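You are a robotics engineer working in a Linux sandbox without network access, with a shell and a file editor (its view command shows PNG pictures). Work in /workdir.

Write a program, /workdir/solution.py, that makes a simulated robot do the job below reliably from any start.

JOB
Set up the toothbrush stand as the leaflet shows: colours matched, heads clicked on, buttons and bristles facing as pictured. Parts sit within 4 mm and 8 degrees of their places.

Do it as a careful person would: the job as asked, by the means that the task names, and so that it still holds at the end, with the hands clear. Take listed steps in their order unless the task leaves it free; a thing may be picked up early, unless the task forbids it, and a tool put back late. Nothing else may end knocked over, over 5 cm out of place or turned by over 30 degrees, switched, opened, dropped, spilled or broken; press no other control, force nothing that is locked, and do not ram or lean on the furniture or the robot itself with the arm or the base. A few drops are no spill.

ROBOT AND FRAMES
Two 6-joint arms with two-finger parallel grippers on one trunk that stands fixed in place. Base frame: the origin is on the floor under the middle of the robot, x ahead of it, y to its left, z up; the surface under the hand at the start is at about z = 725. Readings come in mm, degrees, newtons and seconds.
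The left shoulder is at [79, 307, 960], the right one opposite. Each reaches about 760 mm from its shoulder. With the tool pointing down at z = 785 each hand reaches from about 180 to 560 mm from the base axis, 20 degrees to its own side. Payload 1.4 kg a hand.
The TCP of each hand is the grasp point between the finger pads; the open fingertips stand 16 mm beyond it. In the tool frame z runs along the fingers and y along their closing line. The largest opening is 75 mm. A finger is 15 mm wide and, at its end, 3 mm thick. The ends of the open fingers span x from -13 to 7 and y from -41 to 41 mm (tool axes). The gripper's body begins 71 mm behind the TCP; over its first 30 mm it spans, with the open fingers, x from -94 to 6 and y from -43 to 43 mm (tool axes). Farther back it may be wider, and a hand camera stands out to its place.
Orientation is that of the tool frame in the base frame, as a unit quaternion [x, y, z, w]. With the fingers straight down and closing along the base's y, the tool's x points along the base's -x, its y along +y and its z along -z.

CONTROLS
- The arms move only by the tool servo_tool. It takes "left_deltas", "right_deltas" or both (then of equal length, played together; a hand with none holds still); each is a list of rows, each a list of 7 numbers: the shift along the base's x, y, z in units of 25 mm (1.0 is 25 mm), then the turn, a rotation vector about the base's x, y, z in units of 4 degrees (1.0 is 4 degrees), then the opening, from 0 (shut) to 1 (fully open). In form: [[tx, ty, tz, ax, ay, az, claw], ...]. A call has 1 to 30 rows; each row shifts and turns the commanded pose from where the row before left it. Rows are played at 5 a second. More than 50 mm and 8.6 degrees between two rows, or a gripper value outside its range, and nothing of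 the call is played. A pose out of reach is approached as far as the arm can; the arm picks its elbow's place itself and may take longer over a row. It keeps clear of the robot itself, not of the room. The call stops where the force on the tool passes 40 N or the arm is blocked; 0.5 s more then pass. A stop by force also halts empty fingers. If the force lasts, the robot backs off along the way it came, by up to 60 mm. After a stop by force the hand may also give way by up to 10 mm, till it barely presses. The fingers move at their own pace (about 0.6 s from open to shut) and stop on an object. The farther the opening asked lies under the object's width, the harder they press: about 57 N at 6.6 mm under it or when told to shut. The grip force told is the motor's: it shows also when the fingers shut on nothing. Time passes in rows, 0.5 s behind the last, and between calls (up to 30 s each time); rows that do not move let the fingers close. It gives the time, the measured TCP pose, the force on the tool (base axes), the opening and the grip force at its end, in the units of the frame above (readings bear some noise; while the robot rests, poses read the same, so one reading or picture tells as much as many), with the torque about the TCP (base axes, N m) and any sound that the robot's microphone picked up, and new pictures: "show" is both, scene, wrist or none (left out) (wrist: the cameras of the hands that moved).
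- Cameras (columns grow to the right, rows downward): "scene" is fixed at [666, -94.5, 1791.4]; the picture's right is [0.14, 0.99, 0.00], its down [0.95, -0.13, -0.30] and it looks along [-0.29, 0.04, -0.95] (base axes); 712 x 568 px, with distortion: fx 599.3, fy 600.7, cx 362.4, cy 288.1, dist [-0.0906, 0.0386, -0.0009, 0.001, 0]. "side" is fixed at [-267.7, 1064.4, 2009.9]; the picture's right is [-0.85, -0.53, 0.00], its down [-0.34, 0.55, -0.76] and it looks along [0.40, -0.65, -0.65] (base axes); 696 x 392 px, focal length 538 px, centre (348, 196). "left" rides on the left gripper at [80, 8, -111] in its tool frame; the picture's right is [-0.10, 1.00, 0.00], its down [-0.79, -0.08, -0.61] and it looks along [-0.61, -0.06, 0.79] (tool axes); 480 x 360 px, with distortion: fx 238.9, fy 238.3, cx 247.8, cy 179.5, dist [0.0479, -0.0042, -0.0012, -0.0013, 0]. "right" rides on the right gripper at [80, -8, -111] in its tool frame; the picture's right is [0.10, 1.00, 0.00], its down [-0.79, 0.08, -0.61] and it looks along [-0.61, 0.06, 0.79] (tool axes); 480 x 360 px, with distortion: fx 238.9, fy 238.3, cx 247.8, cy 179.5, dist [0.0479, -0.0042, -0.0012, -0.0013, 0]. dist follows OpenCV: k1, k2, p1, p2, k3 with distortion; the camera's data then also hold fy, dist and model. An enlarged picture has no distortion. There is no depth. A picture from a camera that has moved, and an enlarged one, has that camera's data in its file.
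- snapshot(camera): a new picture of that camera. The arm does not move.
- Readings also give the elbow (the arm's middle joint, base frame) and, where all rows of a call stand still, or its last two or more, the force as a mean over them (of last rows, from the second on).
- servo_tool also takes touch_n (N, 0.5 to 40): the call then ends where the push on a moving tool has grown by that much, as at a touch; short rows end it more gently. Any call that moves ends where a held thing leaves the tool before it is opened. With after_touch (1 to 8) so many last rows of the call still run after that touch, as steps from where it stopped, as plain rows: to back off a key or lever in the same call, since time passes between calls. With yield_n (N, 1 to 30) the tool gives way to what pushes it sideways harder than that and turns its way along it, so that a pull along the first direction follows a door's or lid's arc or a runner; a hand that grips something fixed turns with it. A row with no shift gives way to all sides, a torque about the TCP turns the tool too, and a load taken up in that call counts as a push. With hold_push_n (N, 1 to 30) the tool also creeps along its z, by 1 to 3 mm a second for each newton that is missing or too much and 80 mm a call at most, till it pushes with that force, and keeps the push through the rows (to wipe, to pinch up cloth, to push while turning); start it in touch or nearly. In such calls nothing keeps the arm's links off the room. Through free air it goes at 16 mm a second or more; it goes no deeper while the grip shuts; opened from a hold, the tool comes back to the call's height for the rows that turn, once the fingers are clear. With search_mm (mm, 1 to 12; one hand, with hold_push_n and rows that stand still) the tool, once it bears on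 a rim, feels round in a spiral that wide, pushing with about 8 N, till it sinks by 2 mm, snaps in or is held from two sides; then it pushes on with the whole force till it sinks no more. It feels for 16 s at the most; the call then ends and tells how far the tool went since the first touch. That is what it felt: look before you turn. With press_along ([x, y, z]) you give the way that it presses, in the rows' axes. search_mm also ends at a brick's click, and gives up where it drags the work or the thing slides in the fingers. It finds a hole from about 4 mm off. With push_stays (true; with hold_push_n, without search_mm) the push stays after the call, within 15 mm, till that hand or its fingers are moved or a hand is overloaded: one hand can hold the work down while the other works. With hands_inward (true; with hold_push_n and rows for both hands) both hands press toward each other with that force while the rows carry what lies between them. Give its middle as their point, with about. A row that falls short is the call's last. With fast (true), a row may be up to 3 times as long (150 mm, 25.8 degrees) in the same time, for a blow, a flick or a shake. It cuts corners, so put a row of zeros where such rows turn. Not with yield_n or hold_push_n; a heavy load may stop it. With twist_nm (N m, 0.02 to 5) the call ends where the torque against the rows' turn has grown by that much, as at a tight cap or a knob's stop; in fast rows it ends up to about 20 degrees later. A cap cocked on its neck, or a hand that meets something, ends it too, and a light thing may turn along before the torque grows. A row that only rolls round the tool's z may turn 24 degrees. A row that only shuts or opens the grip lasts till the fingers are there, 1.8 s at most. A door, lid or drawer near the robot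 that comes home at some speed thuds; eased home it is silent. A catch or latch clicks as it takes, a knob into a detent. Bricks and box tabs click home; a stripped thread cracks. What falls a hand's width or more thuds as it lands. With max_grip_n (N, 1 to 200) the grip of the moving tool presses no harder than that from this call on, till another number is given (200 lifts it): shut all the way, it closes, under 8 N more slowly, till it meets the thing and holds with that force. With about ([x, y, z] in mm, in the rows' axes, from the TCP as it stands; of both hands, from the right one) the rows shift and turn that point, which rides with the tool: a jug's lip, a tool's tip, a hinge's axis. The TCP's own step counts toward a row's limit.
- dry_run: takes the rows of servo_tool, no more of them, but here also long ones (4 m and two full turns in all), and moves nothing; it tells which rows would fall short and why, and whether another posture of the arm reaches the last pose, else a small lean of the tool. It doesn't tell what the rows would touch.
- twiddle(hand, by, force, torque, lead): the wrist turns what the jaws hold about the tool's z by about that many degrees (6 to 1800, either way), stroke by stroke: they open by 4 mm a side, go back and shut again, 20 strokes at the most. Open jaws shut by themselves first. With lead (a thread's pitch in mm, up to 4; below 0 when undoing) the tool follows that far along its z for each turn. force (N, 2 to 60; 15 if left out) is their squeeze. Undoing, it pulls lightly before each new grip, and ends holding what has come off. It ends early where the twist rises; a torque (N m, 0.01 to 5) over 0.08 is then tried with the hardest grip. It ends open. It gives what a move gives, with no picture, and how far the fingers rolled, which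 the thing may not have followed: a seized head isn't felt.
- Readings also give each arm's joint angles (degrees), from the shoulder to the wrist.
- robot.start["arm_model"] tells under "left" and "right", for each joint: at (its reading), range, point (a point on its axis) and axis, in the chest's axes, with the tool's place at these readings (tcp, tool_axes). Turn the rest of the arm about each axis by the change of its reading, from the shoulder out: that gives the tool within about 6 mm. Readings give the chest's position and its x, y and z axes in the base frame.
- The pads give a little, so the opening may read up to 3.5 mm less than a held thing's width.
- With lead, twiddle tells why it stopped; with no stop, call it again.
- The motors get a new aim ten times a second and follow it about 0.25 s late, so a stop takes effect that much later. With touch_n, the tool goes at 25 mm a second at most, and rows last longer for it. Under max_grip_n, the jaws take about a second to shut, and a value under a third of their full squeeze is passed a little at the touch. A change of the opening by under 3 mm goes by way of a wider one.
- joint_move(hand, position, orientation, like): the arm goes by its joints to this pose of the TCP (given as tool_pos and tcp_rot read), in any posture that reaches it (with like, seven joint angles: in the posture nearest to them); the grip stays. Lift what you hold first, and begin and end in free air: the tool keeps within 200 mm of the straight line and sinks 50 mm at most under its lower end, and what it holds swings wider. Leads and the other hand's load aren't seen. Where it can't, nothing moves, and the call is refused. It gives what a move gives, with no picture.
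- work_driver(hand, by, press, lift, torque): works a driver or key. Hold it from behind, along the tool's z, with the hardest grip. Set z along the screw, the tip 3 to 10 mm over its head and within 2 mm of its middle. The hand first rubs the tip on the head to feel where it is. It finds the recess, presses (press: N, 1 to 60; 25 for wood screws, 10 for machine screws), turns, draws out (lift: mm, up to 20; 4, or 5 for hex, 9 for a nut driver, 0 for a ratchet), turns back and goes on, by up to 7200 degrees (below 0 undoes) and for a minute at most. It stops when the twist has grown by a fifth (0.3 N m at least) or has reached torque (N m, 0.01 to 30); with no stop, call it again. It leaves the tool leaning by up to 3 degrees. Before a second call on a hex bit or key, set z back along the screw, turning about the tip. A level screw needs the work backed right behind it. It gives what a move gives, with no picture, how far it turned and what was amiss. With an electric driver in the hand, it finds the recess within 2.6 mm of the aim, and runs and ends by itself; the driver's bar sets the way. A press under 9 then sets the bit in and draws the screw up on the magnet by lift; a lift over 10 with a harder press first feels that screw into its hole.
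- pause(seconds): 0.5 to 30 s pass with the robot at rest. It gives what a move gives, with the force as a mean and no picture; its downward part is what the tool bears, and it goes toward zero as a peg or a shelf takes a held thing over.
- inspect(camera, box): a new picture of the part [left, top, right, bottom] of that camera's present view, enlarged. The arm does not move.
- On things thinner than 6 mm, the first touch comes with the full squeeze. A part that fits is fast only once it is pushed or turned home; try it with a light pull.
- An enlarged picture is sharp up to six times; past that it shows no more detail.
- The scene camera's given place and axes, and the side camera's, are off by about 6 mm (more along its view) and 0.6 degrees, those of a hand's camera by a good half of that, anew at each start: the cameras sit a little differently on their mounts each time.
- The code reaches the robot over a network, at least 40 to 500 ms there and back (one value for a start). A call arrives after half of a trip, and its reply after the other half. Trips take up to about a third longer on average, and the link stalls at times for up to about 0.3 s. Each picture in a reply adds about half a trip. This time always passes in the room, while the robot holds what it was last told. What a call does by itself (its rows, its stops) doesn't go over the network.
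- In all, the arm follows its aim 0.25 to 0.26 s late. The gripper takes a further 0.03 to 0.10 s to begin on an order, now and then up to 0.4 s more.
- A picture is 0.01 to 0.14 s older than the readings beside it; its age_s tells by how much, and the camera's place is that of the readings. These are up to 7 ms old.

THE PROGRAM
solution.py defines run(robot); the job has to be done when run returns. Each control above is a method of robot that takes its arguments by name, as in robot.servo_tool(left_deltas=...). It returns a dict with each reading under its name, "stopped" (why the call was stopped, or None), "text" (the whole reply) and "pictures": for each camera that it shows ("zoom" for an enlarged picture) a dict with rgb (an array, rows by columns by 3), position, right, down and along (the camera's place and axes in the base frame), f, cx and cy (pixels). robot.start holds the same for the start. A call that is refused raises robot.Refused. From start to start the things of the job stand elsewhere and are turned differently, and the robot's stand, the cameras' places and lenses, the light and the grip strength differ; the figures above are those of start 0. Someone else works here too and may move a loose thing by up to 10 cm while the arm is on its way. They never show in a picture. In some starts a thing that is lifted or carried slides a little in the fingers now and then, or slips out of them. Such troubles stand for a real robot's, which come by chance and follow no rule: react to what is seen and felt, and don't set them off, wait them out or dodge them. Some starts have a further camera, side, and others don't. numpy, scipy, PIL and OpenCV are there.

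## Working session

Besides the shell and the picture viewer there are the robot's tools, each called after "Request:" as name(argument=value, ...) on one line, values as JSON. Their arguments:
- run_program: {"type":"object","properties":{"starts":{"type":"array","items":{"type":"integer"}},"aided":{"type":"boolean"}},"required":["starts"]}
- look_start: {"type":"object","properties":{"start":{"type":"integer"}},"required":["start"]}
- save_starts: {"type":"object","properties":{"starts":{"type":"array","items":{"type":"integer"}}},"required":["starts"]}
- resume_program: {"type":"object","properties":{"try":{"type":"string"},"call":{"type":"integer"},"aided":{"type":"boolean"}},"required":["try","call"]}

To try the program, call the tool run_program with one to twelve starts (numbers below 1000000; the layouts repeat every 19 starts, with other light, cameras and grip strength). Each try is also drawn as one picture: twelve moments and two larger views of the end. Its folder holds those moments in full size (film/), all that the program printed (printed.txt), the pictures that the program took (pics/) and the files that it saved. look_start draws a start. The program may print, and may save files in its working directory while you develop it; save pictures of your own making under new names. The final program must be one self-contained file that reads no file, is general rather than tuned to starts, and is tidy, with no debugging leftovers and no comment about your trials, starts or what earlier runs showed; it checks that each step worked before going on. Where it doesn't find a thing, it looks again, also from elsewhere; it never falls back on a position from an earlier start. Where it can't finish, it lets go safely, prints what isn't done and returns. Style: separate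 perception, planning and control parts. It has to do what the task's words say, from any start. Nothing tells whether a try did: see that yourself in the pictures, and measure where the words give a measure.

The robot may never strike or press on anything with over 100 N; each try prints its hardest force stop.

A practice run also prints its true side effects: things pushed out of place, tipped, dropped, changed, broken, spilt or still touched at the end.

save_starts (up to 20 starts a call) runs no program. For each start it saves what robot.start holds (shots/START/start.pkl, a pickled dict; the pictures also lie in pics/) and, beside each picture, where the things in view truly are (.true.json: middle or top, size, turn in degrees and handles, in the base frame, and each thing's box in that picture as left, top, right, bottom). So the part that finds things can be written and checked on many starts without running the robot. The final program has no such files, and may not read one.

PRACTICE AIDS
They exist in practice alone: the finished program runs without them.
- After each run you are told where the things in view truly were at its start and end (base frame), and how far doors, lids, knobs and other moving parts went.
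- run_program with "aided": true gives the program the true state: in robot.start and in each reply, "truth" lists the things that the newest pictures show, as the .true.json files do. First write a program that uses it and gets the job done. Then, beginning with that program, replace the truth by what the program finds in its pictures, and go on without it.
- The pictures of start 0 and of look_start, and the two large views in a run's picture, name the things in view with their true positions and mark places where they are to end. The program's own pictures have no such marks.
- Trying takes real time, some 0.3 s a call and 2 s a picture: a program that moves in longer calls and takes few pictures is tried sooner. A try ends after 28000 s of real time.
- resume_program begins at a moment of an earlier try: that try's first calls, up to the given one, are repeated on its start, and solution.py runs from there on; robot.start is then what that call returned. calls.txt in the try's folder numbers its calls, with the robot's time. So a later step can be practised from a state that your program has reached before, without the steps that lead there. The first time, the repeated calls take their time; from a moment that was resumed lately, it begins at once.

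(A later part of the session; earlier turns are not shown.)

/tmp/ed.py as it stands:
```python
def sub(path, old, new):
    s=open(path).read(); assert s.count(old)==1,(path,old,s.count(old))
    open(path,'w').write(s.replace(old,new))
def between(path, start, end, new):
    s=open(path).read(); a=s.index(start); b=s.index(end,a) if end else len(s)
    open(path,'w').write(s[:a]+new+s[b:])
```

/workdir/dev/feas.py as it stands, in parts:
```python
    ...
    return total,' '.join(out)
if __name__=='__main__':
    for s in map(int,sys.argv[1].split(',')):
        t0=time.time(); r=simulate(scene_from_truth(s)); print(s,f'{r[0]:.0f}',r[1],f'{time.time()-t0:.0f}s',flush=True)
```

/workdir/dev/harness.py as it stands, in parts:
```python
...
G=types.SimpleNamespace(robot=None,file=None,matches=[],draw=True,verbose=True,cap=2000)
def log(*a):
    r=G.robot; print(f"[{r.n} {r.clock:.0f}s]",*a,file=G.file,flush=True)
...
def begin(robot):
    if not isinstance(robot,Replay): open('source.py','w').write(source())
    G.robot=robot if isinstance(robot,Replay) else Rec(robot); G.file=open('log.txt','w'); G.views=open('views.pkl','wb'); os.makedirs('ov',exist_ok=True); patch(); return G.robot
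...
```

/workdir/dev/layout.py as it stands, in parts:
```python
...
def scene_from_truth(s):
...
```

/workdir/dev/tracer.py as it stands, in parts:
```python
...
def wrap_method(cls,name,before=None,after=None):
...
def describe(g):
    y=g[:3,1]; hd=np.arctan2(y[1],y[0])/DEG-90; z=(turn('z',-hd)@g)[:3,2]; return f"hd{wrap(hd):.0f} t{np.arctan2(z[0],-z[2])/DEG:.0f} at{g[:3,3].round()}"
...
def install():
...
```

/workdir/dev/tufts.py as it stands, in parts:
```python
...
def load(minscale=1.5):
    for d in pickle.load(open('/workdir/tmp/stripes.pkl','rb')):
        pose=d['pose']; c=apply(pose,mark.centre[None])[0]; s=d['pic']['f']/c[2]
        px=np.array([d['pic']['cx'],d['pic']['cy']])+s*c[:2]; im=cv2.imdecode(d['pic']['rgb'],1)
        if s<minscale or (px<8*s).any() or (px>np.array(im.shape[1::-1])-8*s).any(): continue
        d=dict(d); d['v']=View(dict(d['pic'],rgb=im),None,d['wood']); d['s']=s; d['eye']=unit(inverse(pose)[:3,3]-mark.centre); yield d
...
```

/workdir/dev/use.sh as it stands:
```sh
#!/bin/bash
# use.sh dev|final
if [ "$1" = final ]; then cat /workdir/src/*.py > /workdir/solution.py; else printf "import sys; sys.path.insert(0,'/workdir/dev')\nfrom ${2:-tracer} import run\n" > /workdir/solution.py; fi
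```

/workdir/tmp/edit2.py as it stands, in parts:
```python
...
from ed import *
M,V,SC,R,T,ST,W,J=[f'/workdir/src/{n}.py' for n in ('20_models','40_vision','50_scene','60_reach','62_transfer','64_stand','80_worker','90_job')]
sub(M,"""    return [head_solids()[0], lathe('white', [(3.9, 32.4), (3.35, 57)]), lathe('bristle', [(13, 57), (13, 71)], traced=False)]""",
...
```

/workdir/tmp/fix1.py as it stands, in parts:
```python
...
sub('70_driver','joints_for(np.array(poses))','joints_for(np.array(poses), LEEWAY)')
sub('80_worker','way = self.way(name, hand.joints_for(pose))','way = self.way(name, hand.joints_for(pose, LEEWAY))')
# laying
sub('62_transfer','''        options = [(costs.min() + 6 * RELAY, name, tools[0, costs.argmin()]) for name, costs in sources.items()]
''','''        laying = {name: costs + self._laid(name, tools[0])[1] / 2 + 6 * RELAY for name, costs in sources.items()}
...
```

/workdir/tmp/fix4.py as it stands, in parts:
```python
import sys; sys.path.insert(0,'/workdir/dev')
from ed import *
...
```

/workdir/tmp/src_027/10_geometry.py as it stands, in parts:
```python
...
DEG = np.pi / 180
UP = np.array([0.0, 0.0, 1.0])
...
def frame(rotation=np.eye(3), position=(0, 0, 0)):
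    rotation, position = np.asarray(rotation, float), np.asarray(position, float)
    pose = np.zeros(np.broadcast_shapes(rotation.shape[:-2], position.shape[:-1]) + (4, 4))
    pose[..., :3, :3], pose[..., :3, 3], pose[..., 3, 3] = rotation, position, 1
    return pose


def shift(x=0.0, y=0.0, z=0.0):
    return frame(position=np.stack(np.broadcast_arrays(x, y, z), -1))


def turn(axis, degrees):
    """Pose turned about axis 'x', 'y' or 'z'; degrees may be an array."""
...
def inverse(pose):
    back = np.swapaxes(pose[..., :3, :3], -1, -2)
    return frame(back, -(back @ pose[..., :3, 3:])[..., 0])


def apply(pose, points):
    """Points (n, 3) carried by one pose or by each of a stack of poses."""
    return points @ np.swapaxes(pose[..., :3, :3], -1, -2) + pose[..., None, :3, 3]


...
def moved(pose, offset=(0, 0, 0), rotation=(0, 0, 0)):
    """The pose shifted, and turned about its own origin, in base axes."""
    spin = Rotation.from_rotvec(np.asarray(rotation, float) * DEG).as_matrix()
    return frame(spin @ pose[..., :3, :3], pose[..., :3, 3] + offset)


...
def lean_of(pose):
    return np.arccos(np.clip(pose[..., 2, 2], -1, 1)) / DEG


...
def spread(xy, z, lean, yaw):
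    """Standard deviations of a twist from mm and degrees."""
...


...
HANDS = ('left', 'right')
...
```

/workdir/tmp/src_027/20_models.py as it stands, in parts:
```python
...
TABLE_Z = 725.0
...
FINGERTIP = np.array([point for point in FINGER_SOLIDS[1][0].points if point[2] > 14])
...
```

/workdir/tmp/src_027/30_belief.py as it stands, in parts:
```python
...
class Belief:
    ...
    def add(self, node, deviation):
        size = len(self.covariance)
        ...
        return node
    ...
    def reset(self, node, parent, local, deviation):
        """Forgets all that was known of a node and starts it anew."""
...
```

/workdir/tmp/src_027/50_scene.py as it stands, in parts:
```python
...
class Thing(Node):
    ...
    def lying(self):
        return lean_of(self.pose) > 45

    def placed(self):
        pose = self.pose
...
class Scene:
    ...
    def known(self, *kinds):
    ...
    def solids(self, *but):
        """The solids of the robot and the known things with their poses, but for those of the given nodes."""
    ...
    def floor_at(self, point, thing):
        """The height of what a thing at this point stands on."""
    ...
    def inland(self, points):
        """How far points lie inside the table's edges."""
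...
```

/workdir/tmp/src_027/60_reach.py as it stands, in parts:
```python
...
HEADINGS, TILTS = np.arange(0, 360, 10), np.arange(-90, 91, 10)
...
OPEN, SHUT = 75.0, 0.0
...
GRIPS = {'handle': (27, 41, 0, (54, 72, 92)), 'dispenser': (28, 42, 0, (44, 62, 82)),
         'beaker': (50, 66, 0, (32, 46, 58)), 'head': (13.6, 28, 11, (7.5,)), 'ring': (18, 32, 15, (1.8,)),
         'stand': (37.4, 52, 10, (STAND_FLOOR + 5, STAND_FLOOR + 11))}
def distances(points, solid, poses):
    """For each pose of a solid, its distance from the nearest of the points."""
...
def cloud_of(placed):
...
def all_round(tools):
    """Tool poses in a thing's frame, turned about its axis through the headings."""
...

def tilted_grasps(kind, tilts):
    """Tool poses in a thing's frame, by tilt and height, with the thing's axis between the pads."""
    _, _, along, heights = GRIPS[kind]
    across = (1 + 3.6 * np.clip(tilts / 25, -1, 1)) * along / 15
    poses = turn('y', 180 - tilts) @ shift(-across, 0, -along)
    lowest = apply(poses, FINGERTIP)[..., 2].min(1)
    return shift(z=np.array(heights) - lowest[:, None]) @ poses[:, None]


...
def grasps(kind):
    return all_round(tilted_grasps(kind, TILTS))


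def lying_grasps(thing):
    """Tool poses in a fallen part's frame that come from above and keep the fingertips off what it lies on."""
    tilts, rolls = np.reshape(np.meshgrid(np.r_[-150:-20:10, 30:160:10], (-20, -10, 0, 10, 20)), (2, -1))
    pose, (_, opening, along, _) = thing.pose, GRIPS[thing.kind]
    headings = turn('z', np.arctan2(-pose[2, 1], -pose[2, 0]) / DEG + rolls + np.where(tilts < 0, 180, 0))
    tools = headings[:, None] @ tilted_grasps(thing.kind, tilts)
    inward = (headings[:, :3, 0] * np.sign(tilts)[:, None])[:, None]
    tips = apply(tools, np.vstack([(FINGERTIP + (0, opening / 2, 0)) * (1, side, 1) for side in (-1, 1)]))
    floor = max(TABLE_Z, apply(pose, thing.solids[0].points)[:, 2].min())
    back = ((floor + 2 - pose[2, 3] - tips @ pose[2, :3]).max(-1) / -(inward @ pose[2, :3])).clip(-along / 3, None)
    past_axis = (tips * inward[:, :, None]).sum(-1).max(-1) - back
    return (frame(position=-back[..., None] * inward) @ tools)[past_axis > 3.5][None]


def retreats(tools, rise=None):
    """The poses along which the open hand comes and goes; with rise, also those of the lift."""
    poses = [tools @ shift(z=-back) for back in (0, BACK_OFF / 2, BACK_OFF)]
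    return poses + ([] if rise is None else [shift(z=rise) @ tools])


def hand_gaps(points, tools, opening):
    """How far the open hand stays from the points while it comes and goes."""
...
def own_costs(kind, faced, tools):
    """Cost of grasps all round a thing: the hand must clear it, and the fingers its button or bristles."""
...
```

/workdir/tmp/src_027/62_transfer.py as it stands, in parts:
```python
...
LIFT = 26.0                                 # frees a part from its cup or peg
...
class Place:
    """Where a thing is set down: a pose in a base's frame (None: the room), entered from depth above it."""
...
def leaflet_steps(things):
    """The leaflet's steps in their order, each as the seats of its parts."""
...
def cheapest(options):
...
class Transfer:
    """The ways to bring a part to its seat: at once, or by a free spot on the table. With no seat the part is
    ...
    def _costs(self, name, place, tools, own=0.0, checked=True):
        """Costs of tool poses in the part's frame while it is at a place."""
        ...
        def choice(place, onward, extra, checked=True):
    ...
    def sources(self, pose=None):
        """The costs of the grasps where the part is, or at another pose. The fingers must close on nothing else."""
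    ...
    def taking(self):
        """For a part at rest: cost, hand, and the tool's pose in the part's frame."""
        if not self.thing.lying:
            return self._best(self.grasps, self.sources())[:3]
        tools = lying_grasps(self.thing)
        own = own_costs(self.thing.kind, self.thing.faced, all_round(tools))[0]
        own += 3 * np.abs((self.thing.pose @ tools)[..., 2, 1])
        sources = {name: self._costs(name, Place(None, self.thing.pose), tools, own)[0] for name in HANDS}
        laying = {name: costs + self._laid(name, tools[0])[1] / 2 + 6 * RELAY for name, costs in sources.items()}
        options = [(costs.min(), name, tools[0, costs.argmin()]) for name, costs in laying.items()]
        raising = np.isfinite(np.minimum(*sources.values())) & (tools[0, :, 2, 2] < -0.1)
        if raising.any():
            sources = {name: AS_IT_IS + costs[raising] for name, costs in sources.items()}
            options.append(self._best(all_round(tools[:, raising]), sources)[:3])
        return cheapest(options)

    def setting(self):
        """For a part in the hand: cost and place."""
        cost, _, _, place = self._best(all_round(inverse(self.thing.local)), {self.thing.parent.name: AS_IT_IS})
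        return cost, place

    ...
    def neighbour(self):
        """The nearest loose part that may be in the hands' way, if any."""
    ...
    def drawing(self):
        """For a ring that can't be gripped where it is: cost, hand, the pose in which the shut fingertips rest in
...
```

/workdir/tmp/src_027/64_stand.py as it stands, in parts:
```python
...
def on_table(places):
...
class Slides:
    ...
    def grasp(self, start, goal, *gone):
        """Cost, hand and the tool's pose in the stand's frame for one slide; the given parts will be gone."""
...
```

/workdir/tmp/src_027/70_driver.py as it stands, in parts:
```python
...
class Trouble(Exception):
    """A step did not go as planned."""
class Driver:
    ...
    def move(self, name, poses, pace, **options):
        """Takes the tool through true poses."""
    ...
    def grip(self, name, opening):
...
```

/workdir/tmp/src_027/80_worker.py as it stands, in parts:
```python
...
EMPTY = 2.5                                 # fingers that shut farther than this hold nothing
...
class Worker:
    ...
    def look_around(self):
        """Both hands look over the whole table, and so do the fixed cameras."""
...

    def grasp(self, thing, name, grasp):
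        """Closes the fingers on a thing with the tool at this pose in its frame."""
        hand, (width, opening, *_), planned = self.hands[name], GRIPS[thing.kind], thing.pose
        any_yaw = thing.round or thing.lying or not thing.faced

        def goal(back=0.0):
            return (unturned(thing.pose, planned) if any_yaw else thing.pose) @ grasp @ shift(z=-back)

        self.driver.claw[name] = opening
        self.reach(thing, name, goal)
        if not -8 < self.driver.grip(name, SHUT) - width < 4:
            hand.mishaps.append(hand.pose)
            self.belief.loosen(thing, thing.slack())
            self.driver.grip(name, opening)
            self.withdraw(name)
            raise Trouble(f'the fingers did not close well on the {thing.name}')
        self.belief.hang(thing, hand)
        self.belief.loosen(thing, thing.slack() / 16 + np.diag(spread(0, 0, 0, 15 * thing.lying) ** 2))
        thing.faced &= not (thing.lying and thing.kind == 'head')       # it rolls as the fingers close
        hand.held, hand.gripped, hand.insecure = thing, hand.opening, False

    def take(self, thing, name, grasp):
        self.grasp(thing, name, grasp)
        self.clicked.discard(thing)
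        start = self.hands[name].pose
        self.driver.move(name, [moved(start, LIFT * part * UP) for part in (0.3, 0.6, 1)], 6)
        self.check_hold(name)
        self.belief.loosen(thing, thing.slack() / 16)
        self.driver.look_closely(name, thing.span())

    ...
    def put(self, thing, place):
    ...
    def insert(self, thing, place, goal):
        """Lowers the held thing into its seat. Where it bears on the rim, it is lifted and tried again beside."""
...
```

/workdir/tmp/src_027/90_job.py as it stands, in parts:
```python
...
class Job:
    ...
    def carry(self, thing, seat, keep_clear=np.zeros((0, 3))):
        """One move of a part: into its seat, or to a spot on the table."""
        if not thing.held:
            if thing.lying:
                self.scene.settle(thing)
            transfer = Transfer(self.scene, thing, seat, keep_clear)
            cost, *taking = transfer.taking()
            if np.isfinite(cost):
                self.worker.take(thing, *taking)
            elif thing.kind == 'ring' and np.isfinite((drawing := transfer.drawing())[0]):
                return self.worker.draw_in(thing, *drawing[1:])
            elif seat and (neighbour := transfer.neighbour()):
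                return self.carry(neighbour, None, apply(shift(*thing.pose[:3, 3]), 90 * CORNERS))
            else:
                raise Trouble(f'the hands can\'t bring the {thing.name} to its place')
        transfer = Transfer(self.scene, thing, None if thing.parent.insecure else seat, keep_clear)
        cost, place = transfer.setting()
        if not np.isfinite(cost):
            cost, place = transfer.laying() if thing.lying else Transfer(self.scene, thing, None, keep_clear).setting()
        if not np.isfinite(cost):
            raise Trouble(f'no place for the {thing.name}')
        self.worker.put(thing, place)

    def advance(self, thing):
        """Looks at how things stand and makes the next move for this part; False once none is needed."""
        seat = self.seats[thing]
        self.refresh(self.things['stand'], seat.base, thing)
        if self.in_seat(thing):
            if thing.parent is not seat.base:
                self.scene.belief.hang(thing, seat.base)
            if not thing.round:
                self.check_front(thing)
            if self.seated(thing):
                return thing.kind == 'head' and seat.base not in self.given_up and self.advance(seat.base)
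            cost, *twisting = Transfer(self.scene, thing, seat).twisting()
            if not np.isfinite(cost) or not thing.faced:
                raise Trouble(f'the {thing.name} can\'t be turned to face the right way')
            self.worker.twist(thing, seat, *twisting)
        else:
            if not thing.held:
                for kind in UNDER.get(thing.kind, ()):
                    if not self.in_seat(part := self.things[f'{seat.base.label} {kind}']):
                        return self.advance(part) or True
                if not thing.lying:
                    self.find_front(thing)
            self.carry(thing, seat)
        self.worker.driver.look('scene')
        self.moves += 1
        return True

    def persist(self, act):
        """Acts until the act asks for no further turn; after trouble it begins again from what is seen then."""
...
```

View /workdir/tmp/v.png

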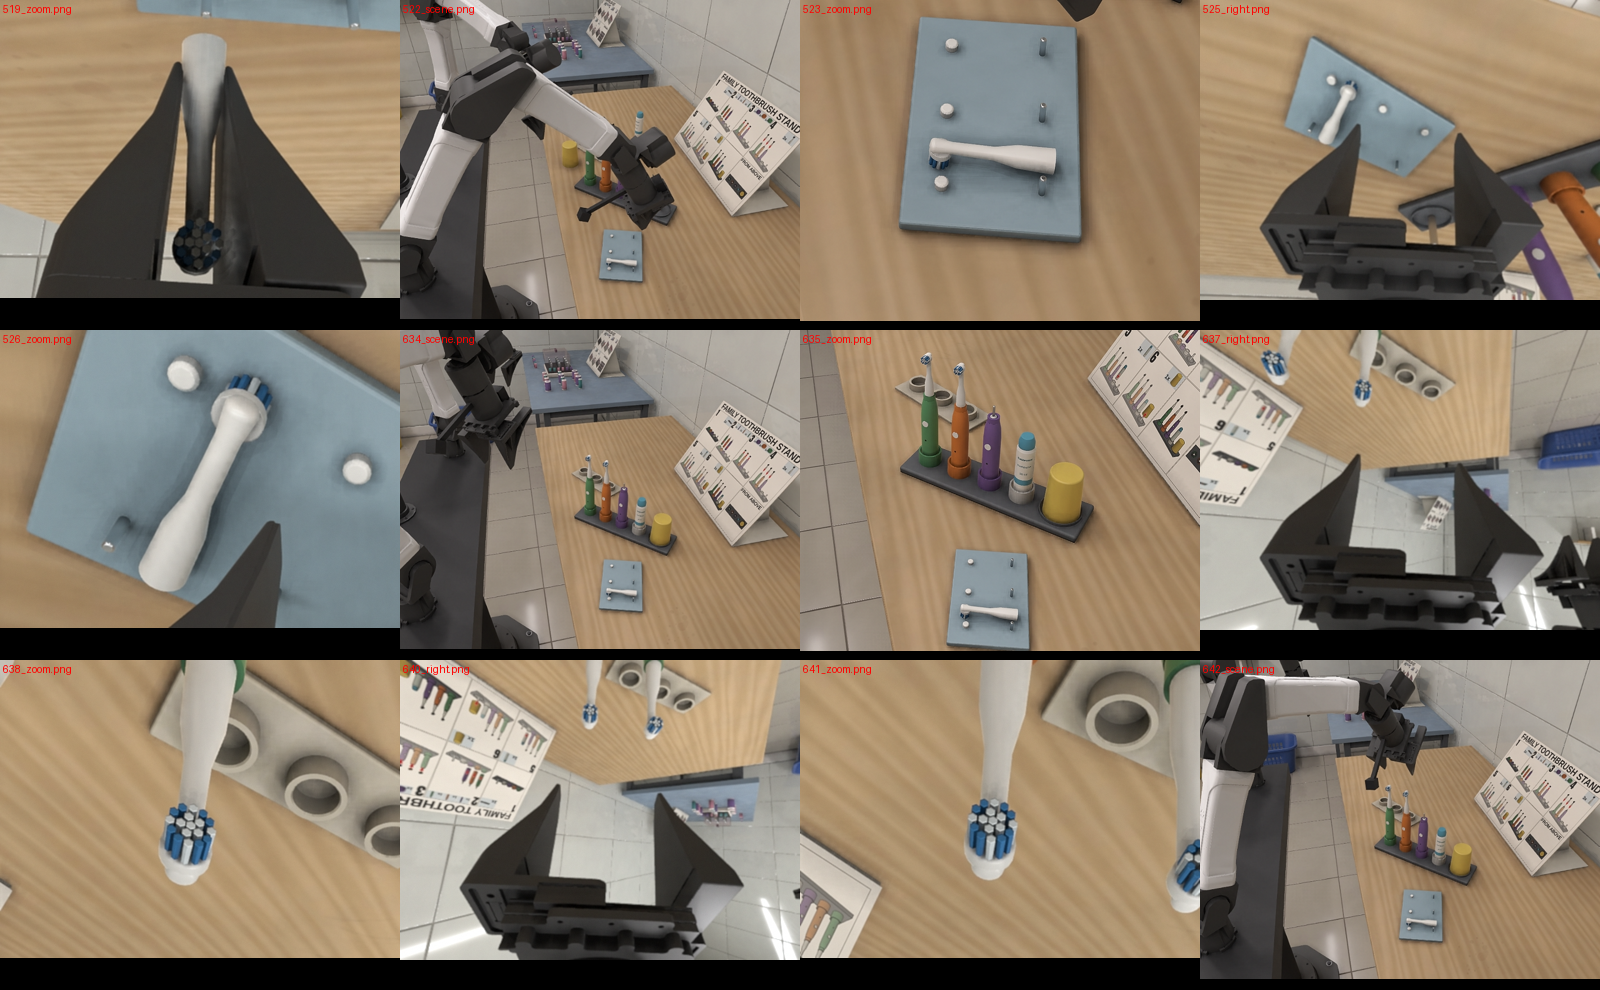

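```bash
cd /workdir; cat > tmp/fix5.py <<'EOF'
import sys; sys.path.insert(0,'/workdir/dev')
from ed import *
R,T,W,J=(f'/workdir/src/{n}.py' for n in ('60_reach','62_transfer','80_worker','90_job'))
sub(R,'''def tilted_grasps(kind, tilts):
    """Tool poses in a thing's frame, by tilt and height, with the thing's axis between the pads."""
    _, _, along, heights = GRIPS[kind]
''','''def tilted_grasps(kind, tilts, heights):
    """Tool poses in a thing's frame, by tilt and height, with the thing's axis between the pads."""
    along = GRIPS[kind][2]
''')
sub(R,'tilted_grasps(kind, TILTS))','tilted_grasps(kind, TILTS, GRIPS[kind][3]))')
between(R,'def lying_grasps(thing):','def retreats','''def lying_grasps(thing, opening, heights, rolls, deepest=np.inf):
    """Tool poses in a fallen part's frame that come from above. The fingertips reach past its axis, by deepest at most,
    and keep off what it lies on."""
    tilts, rolls = np.reshape(np.meshgrid(np.r_[-150:-20:10, 30:160:10], rolls), (2, -1))
    pose, along = thing.pose, GRIPS[thing.kind][2]
    headings = turn('z', np.arctan2(-pose[2, 1], -pose[2, 0]) / DEG + rolls + np.where(tilts < 0, 180, 0))
    tools = headings[:, None] @ tilted_grasps(thing.kind, tilts, heights)
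    inward = (headings[:, :3, 0] * np.sign(tilts)[:, None])[:, None]
    tips = apply(tools, np.vstack([(FINGERTIP + (0, opening / 2, 0)) * (1, side, 1) for side in (-1, 1)]))
    floor = max(TABLE_Z, apply(pose, thing.solids[0].points)[:, 2].min())
    depth = (tips * inward[:, :, None]).sum(-1).max(-1)
    back = ((floor + 2 - pose[2, 3] - tips @ pose[2, :3]).max(-1) / -(inward @ pose[2, :3])).clip(-along / 3, None)
    back = np.maximum(back, depth - deepest)
    return (frame(position=-back[..., None] * inward) @ tools)[depth - back > 3.5][None]


''')
sub(T,'''        tools = lying_grasps(self.thing)
''','''        _, opening, _, heights = GRIPS[self.thing.kind]
        tools = lying_grasps(self.thing, opening, heights, range(-20, 21, 10))
''')
sub(T,'''    def setting(self):
''','''    def fishing(self):
        """For a fallen part that allows no proper grasp: cost, hand, tool pose in its frame and opening to pinch it
        anywhere with the very fingertips."""
        thing, length, options = self.thing, self.thing.box[1, 2], [(np.inf, None, None, None)]
        body = cloud_of([(solid, np.eye(4)) for solid in thing.shape])
        for opening in GRIPS[thing.kind][0] + np.array([1.5, 8, 14]):
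            tools = lying_grasps(thing, opening, np.linspace(0, 0.65 * length, 9), range(-36, 37, 12), 4.5)[0]
            air = hand_gaps(body, tools, opening) - 3
            own = np.where(air > 2.2, 3 / air.clip(1, 7), np.inf) + 3 * np.abs((thing.pose @ tools)[:, 2, 1])
            own += np.square((tools[:, 2, 3] - 0.45 * length) / 40)
            for name, space in self.spaces.items():
                costs = space.costs(thing.pose @ tools, opening, LIFT, own)
                options += [(cost, name, tool, opening) for cost, tool in zip(costs, tools)]
        return cheapest(options)

    def setting(self):
''')
sub(W,'''    def grasp(self, thing, name, grasp):
        """Closes the fingers on a thing with the tool at this pose in its frame."""
        hand, (width, opening, *_), planned = self.hands[name], GRIPS[thing.kind], thing.pose
''','''    def grasp(self, thing, name, grasp, pinch=None):
        """Closes the fingers on a thing with the tool at this pose in its frame. A mere pinch, given by the opening
        it begins with, may close on any width and counts as insecure."""
        hand, (width, opening, *_), planned = self.hands[name], GRIPS[thing.kind], thing.pose
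        opening, least, most = (pinch, EMPTY, pinch - 2) if pinch else (opening, width - 8, width + 4)
''')
sub(W,'if not -8 < self.driver.grip(name, SHUT) - width < 4:','if not least < self.driver.grip(name, SHUT) < most:')
sub(W,'hand.insecure = thing, hand.opening, False','hand.insecure = thing, hand.opening, pinch is not None')
sub(W,'''    def take(self, thing, name, grasp):
        self.grasp(thing, name, grasp)
''','''    def take(self, thing, name, grasp, pinch=None):
        self.grasp(thing, name, grasp, pinch)
''')
sub(J,'''            elif thing.kind == 'ring' and np.isfinite''','''            elif thing.lying and np.isfinite((fishing := transfer.fishing())[0]):
                self.worker.take(thing, *fishing[1:])
            elif thing.kind == 'ring' and np.isfinite''')
between(J,'''        transfer = Transfer(self.scene, thing, None if thing.parent.insecure''','''    def advance''','''        onward, aside = (Transfer(self.scene, thing, goal, keep_clear) for goal in (seat, None))
        for plan in [onward.setting] * (not thing.parent.insecure) + [aside.laying] * thing.lying + [aside.setting]:
            cost, place = plan()
            if np.isfinite(cost):
                return self.worker.put(thing, place)
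        raise Trouble(f'no place for the {thing.name}')

''')
sub('/workdir/src/50_scene.py','''        return lean_of(self.pose) > 45

    def placed''','''        return bool(lean_of(self.pose) > 45)

    def placed''')
EOF
python tmp/fix5.py; grep -l "LAY" runs/*/log.txt; cat > tmp/mc.py <<'EOF'
import sys; sys.path.insert(0,'/workdir/dev')
from feas import *
STAND={6:(378,-80,-114),7:(488,4,-33),8:(532,-44,-84),9:(546,-39,-45),0:None,3:None,17:None,10:None,15:None}
def setup(s,upto):
    sc=scene_from_truth(s); seats={t:p for st in leaflet_steps(sc.things) for t,p in st.items()}
    if STAND[s]: sc.things['stand'].local=on_table(np.array(STAND[s],float))
    if s==9: sc.things['beaker'].local=shift(465,450,725)
    for t,seat in seats.items():
        if t.name==upto: return sc,t,seat
        t.parent,t.local=seat.base,seat.local
def landing(sc,th,rnd):
    th.known=False; th.parent=None
    src=sc.things['rack' if th.kind in('head','ring') else 'holder' if th.kind=='handle' else 'stand']
    sup=cloud_of([(sc.things[k].solids[0],sc.things[k].pose) for k in('stand','rack')]+sc.things['holder'].placed())
    allp=cloud_of([i for t in sc.known() for i in t.placed()]); L=th.solids[0].points[:,2].max() if th.kind=='handle' else th.box[1,2]; r=th.radius
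    while 1:
        base=src if rnd.random()<.5 else sc.things['stand']; half=base.solids[0].points[:,:2].max(0)+L/2+5
        p=apply(base.pose,np.r_[rnd.uniform(-half,half),0][None])[0]; yaw=rnd.uniform(-180,180)
        if sc.inland(p)<L/2: continue
        if th.kind=='ring':
            pose=shift(*p[:2],sc.floor_at(p,th))
            if distances(allp,th.solids[0],shift(z=1)@pose[None])[0]<0.3: continue
            th.local=pose; th.known=True
            if not all((so.planes[:,:3]@apply(inverse(po),pose[None,:3,3]+(0,0,4))[0]+so.planes[:,3]).max()>0 for t in sc.known() if t is not th for so,po in t.placed()): th.known=False; continue
            return base.name,0
        F=shift(*p)@turn('z',yaw); loc=apply(inverse(F),sup); m=(abs(loc[:,1])<L/2)&(abs(loc[:,0])<r)
        ys=np.r_[loc[m,1],-L/2,L/2]; hs=np.r_[loc[m,2]+np.sqrt(r*r-loc[m,0]**2),r,r]; lat=np.r_[loc[m,0],0,0]
        sl=np.linspace(-.4,.4,161); need=(hs-sl[:,None]*ys); k=(need.max(1)+1e-3*abs(sl)).argmin(); h=need[k].max()
        touch=need[k]>h-0.6
        if any(abs(lat[touch&(ys*sg>0)]).min(initial=99)>0.4*r for sg in(1,-1)): continue
        pose=F@shift(z=h)@turn('x',90+np.arctan(sl[k])/DEG)@shift(z=-L/2)@turn('z',rnd.choice([100,260]))
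        if min(distances(allp,so,(shift(z=1)@pose)[None])[0] for so in th.solids)<-0.5: continue
        th.local=pose; th.known=th.faced=True; return base.name,np.arctan(sl[k])/DEG
if __name__=='__main__':
  rnd=np.random.default_rng(0)
  for name in sys.argv[1].split(','):
    tally={}; bad=[]
    for s in STAND:
        sc,th,seat=setup(s,name.replace('_',' '))
        for i in range(int(sys.argv[2])):
            where=landing(sc,th,rnd); T=Transfer(sc,th,seat); t0=time.time()
            if th.lying:
                _,op,_,hs=GRIPS[th.kind]; tools=lying_grasps(th,op,hs,range(-20,21,10)); own=own_costs(th.kind,th.faced,all_round(tools)[:1])[0]
                ok=min(T._costs(n,Place(None,th.pose),tools,own).min() for n in HANDS)<np.inf
                r='take' if ok else 'fish' if T.fishing()[0]<np.inf else 'nb' if T.neighbour() else 'FAIL'
            else:
                ok=min(v.min() for v in T.sources().values())<np.inf
                r='take' if ok else 'draw' if T.drawing()[0]<np.inf else 'nb' if T.neighbour() else 'FAIL'
            tally[r]=tally.get(r,0)+1
            if r!='take':
                loc=inverse(sc.things[where[0]].pose)@th.pose; print(s,name,r,where[0],round(where[1]),'foot',loc[:3,3].round(),'top',apply(loc,th.box[1:]*UP)[0].round(),f'{time.time()-t0:.0f}s',flush=True)
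                if r in('FAIL','nb'): bad.append((s,th.name,th.local))
    print(name,tally,flush=True); pickle.dump(bad,open(f'/workdir/tmp/bad_{name}.pkl','wb'))
EOF
cd dev; (timeout 170 python ../tmp/mc.py second_head,dispenser 4 > ../tmp/a0.txt 2>&1 & timeout 170 python ../tmp/mc.py orange_handle,orange_ring 3 > ../tmp/a1.txt 2>&1; wait); cat ../tmp/a0.txt ../tmp/a1.txt
```

```text
runs/018_start107/log.txt
runs/018_start108/log.txt
runs/018_start110/log.txt
runs/020_start108/log.txt
runs/022_start120/log.txt
runs/022_start123/log.txt
runs/023_start118/log.txt
6 second_head fish stand 3 foot [14. 14. 20.] top [68. 59. 16.] 1s
7 second_head fish rack 0 foot [ 1. -1. 15.] top [ 42. -58.  15.] 0s
8 second_head fish stand 0 foot [158.  84.   7.] top [224.  60.   7.] 1s
9 second_head FAIL stand 0 foot [117.  67.   7.] top [46. 72.  7.] 0s
0 second_head nb stand 0 foot [ 2. 48.  7.] top [-67.  58.   7.] 1s
3 second_head fish stand 9 foot [-117.   36.   19.] top [-170.   81.    7.] 1s
17 second_head fish stand 10 foot [ 53. -36.  19.] top [113. -71.   7.] 0s
17 second_head fish stand -10 foot [ -3. -59.   7.] top [ 63. -39.  20.] 3s
15 second_head FAIL stand 0 foot [ 17. 106.   7.] top [-26.  51.   7.] 0s
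second_head {'take': 27, 'fish': 6, 'FAIL': 2, 'nb': 1}
9 dispenser fish stand 7 foot [39. 27. 27.] top [117. 112.  14.] 3s
9 dispenser FAIL stand 0 foot [233.  -1.  14.] top [162.  90.  14.] 3s
dispenser {'take': 34, 'fish': 1, 'FAIL': 1}
orange_handle {'take': 27}
6 orange_ring draw rack 0 foot [-14.   5.   8.] top [-14.   5.  16.] 10s
7 orange_ring draw rack 0 foot [34. 38.  8.] top [34. 38. 16.] 6s
7 orange_ring draw stand 0 foot [-25.  47.   0.] top [-25.  47.   8.] 15s
17 orange_ring draw stand 0 foot [28. 23. 12.] top [28. 23. 20.] 9s
15 orange_ring draw stand 0 foot [-33. -20.  12.] top [-33. -20.  20.] 15s
orange_ring {'take': 22, 'draw': 5}
```

```bash
cd /workdir; cat dev/resume.py; cat dev/tracer.py | cut -c1-260; sed -n 478,492p runs/027_start218/calls.txt
```

```text
"Development: goes on from a kept state (dev/resume.json)."
from droptest import *
def run(robot):
    cfg=json.load(open('/workdir/dev/resume.json'))
    robot=begin(robot); install(); keep_states(); G.base=cfg['call']; G.cap=robot.start['clock']+cfg.get('seconds',400)
    j=G.job=pickle.load(open(f"/workdir/runs/{cfg['try']}/state_{cfg['call']}.pkl",'rb')); j.worker.driver.robot=robot; j.worker.driver.reply=robot.start
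    try:
        for name in cfg['parts']: log('RESULT',name,j.persist(lambda:j.advance(j.things[name])))
    except (Exception,Cap): log(traceback.format_exc()); print(traceback.format_exc())
    log('END')
"Development tracing of the worker."
from harness import *
def wrap_method(cls,name,before=None,after=None):
    f=getattr(cls,name)
    def g(self,*a,**k):
        if before: before(self,*a,**k)
        t=time.process_time()
        try: r=f(self,*a,**k)
        except S.Trouble as e:
            if not getattr(e,'told',0): log('TROUBLE in',name,':',e); e.told=1
            raise
        if after: after(self,r,time.process_time()-t,*a,**k)
        return r
    setattr(cls,name,g)
def describe(g):
    y=g[:3,1]; hd=np.arctan2(y[1],y[0])/DEG-90; z=(turn('z',-hd)@g)[:3,2]; return f"hd{wrap(hd):.0f} t{np.arctan2(z[0],-z[2])/DEG:.0f} at{g[:3,3].round()}"
def rel(sc,a,pose,base):
    P=inverse(pose)@a.pose; C=np.sqrt(np.diag(sc.belief.doubt(a,base)))
    return f"rel {P[:3,3].round(1)} rot {(to_twist(P)[3:]/DEG).round(1)} sd {C[:3].round(1)} {C[5]/DEG:.1f}"
def where(t): return f"{apply(t.pose,t.middle[None])[0].round()} lean{lean_of(t.pose):.0f} y{yaw_of(t.pose):.0f}"+(' LOST' if t.lost else '')+('' if t.faced else ' unfaced')
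def install():
    W=S.Worker; S.print=lambda *a:(log(*a),builtins.print(*a),sys.exc_info()[0] not in (None,S.Trouble) and log(traceback.format_exc()))
    wrap_method(S.Transfer,'taking',after=lambda s,r,t:log(f'PLAN {s.thing.name} {r[0]:.1f} {r[1]}',describe(s.thing.pose@r[2]) if r[1] else '',f'{t:.0f}s',where(s.thing) if s.thing.lying else ''))
    wrap_method(S.Transfer,'setting',after=lambda s,r,t:log(f'  set {r[0]:.1f}',r[1] and (r[1].base and r[1].base.name,describe(r[1].pose@inverse(s.thing.local)),round(yaw_of(r[1].local))),f'{t:.0f}s'))
    wrap_method(S.Transfer,'laying',after=lambda s,r,t:log(f'  LAY {r[0]:.1f}',r[1] and describe(r[1].pose@inverse(s.thing.local)),f'{t:.0f}s'))
    wrap_method(S.Transfer,'twisting',after=lambda s,r,t:log(f'TWIST {s.thing.name} {r[0]:.1f} {r[1]} by {r[3]:.1f}',describe(s.thing.pose@r[2]),true_of(s.thing)))
    wrap_method(S.Transfer,'drawing',after=lambda s,r,t:log(f'DRAW {r[0]:.1f} {r[1]}',r[1] and (r[2][:3].round(2).tolist(),r[3].round())))
    wrap_method(W,'look_at_slipped',after=lambda s,r,t,n:log('SLIPPED',s.hands[n].held.name,s.hands[n].opening,inverse(s.hands[n].held.local)[:3,3].round(),where(s.hands[n].held),true_of(s.hands[n].held)))
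    wrap_method(S.Slides,'best',after=lambda s,r,t:log(f'SLIDES job {s.jobs[0]:.1f}',s.places[0].round(),[(s.places[b].round(),round(s.jobs[b],1),[x.name for x in g]) for a,b,g in r],f'{t:.0f}s'))
    wrap_method(S.Space,'way',after=lambda s,r,t,*a:log('   way',s.hand.name,None if r is None else len(r),f'{t:.1f}s') if r is None or t>4 else None)
    wrap_method(W,'look_around',after=lambda s,r,t:log('AROUND lost:',[x.name for x in s.scene.things.values() if x.lost]))
    wrap_method(W,'look_over_table',after=lambda s,r,t,th:log('OVER',th.name,where(th),true_of(th)))
    wrap_method(W,'look_at',after=lambda s,r,t,th,*a:log('LOOK AT',th.name,r if r is None else (th.pose[:3,:3].T@r).round(2),where(th),f'sd {np.sqrt(s.belief.doubt(th,s.scene.things["stand"])[5,5])/DEG:.1f}',true_of(th)))
    wrap_method(W,'second_view',after=lambda s,r,t,*a:log('   second view',r,[describe(s.hands[n].pose) for n in r]))
    wrap_method(W,'grasp',after=lambda s,r,t,th,n,g:log('  gripped',th.name,'w',s.hands[n].opening,'in hand',(inverse(g)@inverse(th.local))[:3,3].round(1) if not th.round else ''))
    wrap_method(W,'take',after=lambda s,r,t,th,n,g:log('  lifted',describe(inverse(th.local)),'plan',describe(g),true_of(th)))
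    def put_before(s,th,pl): G.put=(th,pl)
    def put_after(s,r,t,th,pl,*a): log('  PUT',th.name,rel(s.scene,th,pl.pose,pl.base),'LOST' if th.lost else '',true_of(th)); G.put=None
    G.put=None; wrap_method(W,'put',put_before,put_after); wrap_method(W,'twist',None,put_after)
    def moved_(d,r,t,name,poses,pace,**k):
        if pace>8 or not G.put or d.scene.hands[name].held is None: return
        th,pl=G.put; log('    move',rel(d.scene,th,pl.pose,pl.base),'push',-k.get('force',np.zeros(3))[2],'F',d.reply[name+'_force'],d.heard)
    wrap_method(S.Driver,'move',after=moved_)
    def aligned(s,r,t,name,goal,*a):
        o,q=gap_between(s.hands[name].pose,goal()); log('    aligned',o.round(1),q.round(1),rel(s.scene,G.put[0],G.put[1].pose,G.put[1].base) if G.put else '')
    wrap_method(W,'align',after=aligned)
    wrap_method(W,'slide',before=lambda s,n,g,goal:log('SLIDE',n,describe(g),goal.round()),after=lambda s,r,t,n,g,goal:log('  slid to',S.table_pose(s.scene.things['stand'].pose).round(),true_of(s.scene.things['stand'])))
    wrap_method(W,'draw_in',after=lambda s,r,t,th,*a:log('  drawn to',where(th),true_of(th)))
    wrap_method(S.Job,'inspect',after=lambda s,r,t:log('INSPECT',[x.name for x in s.open_parts()]))
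    wrap_method(S.Job,'find',after=lambda s,r,t,th:log('FOUND',th.name,where(th),true_of(th)))
    for n in ('approach','insert','way','recover'): wrap_method(W,n)
def run(robot):
    robot=begin(robot); install(); t=time.process_time()
    try: S.run(robot)
    except (Exception,Cap): log(traceback.format_exc()); print(traceback.format_exc())
    log('END cpu',round(time.process_time()-t))
if __name__=='__main__':
    os.makedirs('/workdir/tmp/replay',exist_ok=True); os.chdir('/workdir/tmp/replay')
    try: run(Replay('/workdir/runs/'+sys.argv[1]))
    except Replay.End as e: print(e)
478 746.4 s servo_tool
479 746.5 s inspect
480 750.6 s servo_tool
481 751.5 s servo_tool
482 751.6 s snapshot
483 752.2 s inspect
484 757.0 s servo_tool
485 757.1 s snapshot
486 758.3 s inspect
487 759.0 s snapshot
488 759.8 s snapshot
489 760.7 s snapshot
490 761.4 s snapshot
491 770.5 s servo_tool
492 771.5 s servo_tool
```

```bash
cd /workdir; sed -i 's/lambda s,r,t,th,n,g:log/lambda s,r,t,th,n,g,*a:log/' dev/tracer.py
cat > dev/fishtest.py <<'EOF'
from tracer import *
def run(robot):
    robot=begin(robot); install(); G.cap=robot.start['clock']+420; G.draw=False
    wrap_method(S.Transfer,'fishing',after=lambda s,r,t:log(f'FISH {r[0]:.1f} {r[1]} {r[3]}',r[1] and (describe(s.thing.pose@r[2]),r[2][:3,3].round(1))))
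    robot.start=dict(robot.start,pictures={c:robot.snapshot(camera=c)['pictures'][c] for c in('scene','left','right')})
    try:
        see=S.Scene.see; S.Scene.see=lambda *a,**k:None
        j=S.Job(robot); S.Scene.see=see; sc=j.scene; search=S.Scene._search
        for t in j.things.values():
            if t.kind=='head': t.seen=1
        S.Scene._search=lambda s,v,t:None if t.kind in('head','ring','handle','holder') else search(s,v,t)
        d=j.worker.driver
        d.move('right',[moved(sc.hands['right'].pose,np.array([-30,0,120.]))],30)
        j.worker.look_around(); S.Scene._search=search
        for t,seat in j.seats.items():
            if t.kind in('handle','ring') or t.name in('first head','second head'):
                sc.belief.reset(t,seat.base,seat.local,spread(.5,.5,.5,3)); t.known=t.faced=True; t.seen=sc.count
                if t.kind=='head': j.worker.clicked.add(t)
        th=j.things['third head']; th.local=shift(467,-268,725)
        log('RESULT',j.persist(lambda:j.advance(th)))
    except (Exception,Cap): log(traceback.format_exc()); print(traceback.format_exc())
EOF
dev/use.sh dev fishtest
cat > tmp/skew.py <<'EOF'
import sys; sys.path.insert(0,'/workdir/tmp')
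from mc import *
for f in ('second_head','dispenser'):
  for s,name,local in pickle.load(open(f'/workdir/tmp/bad_{f}.pkl','rb')):
    sc,th,seat=setup(s,name); th.parent=None; th.local=local; T=Transfer(sc,th,seat); body=cloud_of([(so,np.eye(4)) for so in th.shape]); out=[]
    for skew in (-45,-30,-15,0,15,30,45):
        op=GRIPS[th.kind][0]+22
        tools=lying_grasps(th,op,np.linspace(0,.65*th.box[1,2],9),range(-36,37,12),4.5)[0]
        P=th.pose@tools; piv=apply(P,np.array([[0,0,12.]]))[:,0]; P=frame(position=piv)@turn('z',skew)@frame(position=-piv)@P
        air=hand_gaps(body,inverse(th.pose)@P,op)-3
        out.append(round(min(sp.costs(P,op,LIFT,np.where(air>2.2,0,np.inf)).min() for sp in T.spaces.values()),1))
    print(s,name,local[:3,3].round(),out,flush=True)
EOF
cd dev; nohup python ../tmp/skew.py > ../tmp/a0.txt 2>&1 &
sleep 1
```

```text
(no output)
```

Request:
resume_program(try="027_start218", call=486, aided=true)

```text
start 218: the program ran to its end; ended at 1102 s after 196 calls; force stops 0; side effects: none; picture: runs/028_start218/film.png
truly, at the start (base frame, mm): toothbrush stand middle [698.0, 47.0, 755.0], turned -101.0 degrees; toothbrush handle middle [559.0, 162.0, 805.0], turned -61.0 degrees; marker ring middle [508.0, -98.0, 729.0], turned -161.0 degrees; toothbrush handle middle [496.0, 276.0, 805.0], turned -61.0 degrees; marker ring middle [669.0, -311.0, 729.0], turned -106.0 degrees; toothbrush handle middle [527.0, 219.0, 805.0], turned -61.0 degrees; marker ring middle [379.0, 22.0, 729.0], turned -122.0 degrees; toothpaste dispenser middle [696.0, 262.0, 783.0], turned -69.0 degrees; rinsing beaker middle [493.0, 25.0, 763.0], turned 131.0 degrees; brush head middle [519.0, -196.0, 768.0], turned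 -108.0 degrees; brush head middle [503.0, -244.0, 768.0], turned -108.0 degrees; brush head middle [487.0, -291.0, 768.0], turned -108.0 degrees; brush head rack middle [479.0, -236.0, 736.0], turned -108.0 degrees; handle holder middle [527.0, 219.0, 735.0], turned -61.0 degrees
truly, at the end (base frame, mm): toothbrush stand middle [546.0, -39.0, 755.0], turned -45.0 degrees; toothbrush handle middle [462.0, 44.0, 811.0], turned -44.0 degrees; marker ring middle [462.0, 44.0, 863.0], turned -115.0 degrees; toothbrush handle middle [501.0, 5.0, 811.0], turned -48.0 degrees; marker ring middle [501.0, 5.0, 863.0], turned -75.0 degrees; toothbrush handle middle [539.0, -34.0, 811.0], turned -61.0 degrees; marker ring middle [540.0, -33.0, 863.0], turned -148.0 degrees; toothpaste dispenser middle [696.0, 262.0, 783.0], turned -69.0 degrees; rinsing beaker middle [422.0, 174.0, 763.0], turned 145.0 degrees; brush head middle [460.0, 42.0, 903.0], turned -45.0 degrees; brush head middle [499.0, 3.0, 903.0], turned -43.0 degrees; brush head middle [541.0, -31.0, 903.0], turned 158.0 degrees; brush head rack middle [479.0, -236.0, 736.0], turned -109.0 degrees; handle holder middle [524.0, 219.0, 735.0], turned -61.0 degrees; leaflet middle [920.0, 18.0, 858.0], turned -92.0 degrees
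Trouble: stopped in row 30 (right hand): the arm was blocked; the commanded pose is now the measured one.
Trouble: stopped in row 30 (right hand): the arm was blocked; the commanded pose is now the measured one.
Trouble: stopped in row 30 (right hand): the arm was blocked; the commanded pose is now the measured one.
Trouble: stopped in row 30 (right hand): the arm was blocked; the commanded pose is now the measured one.
```

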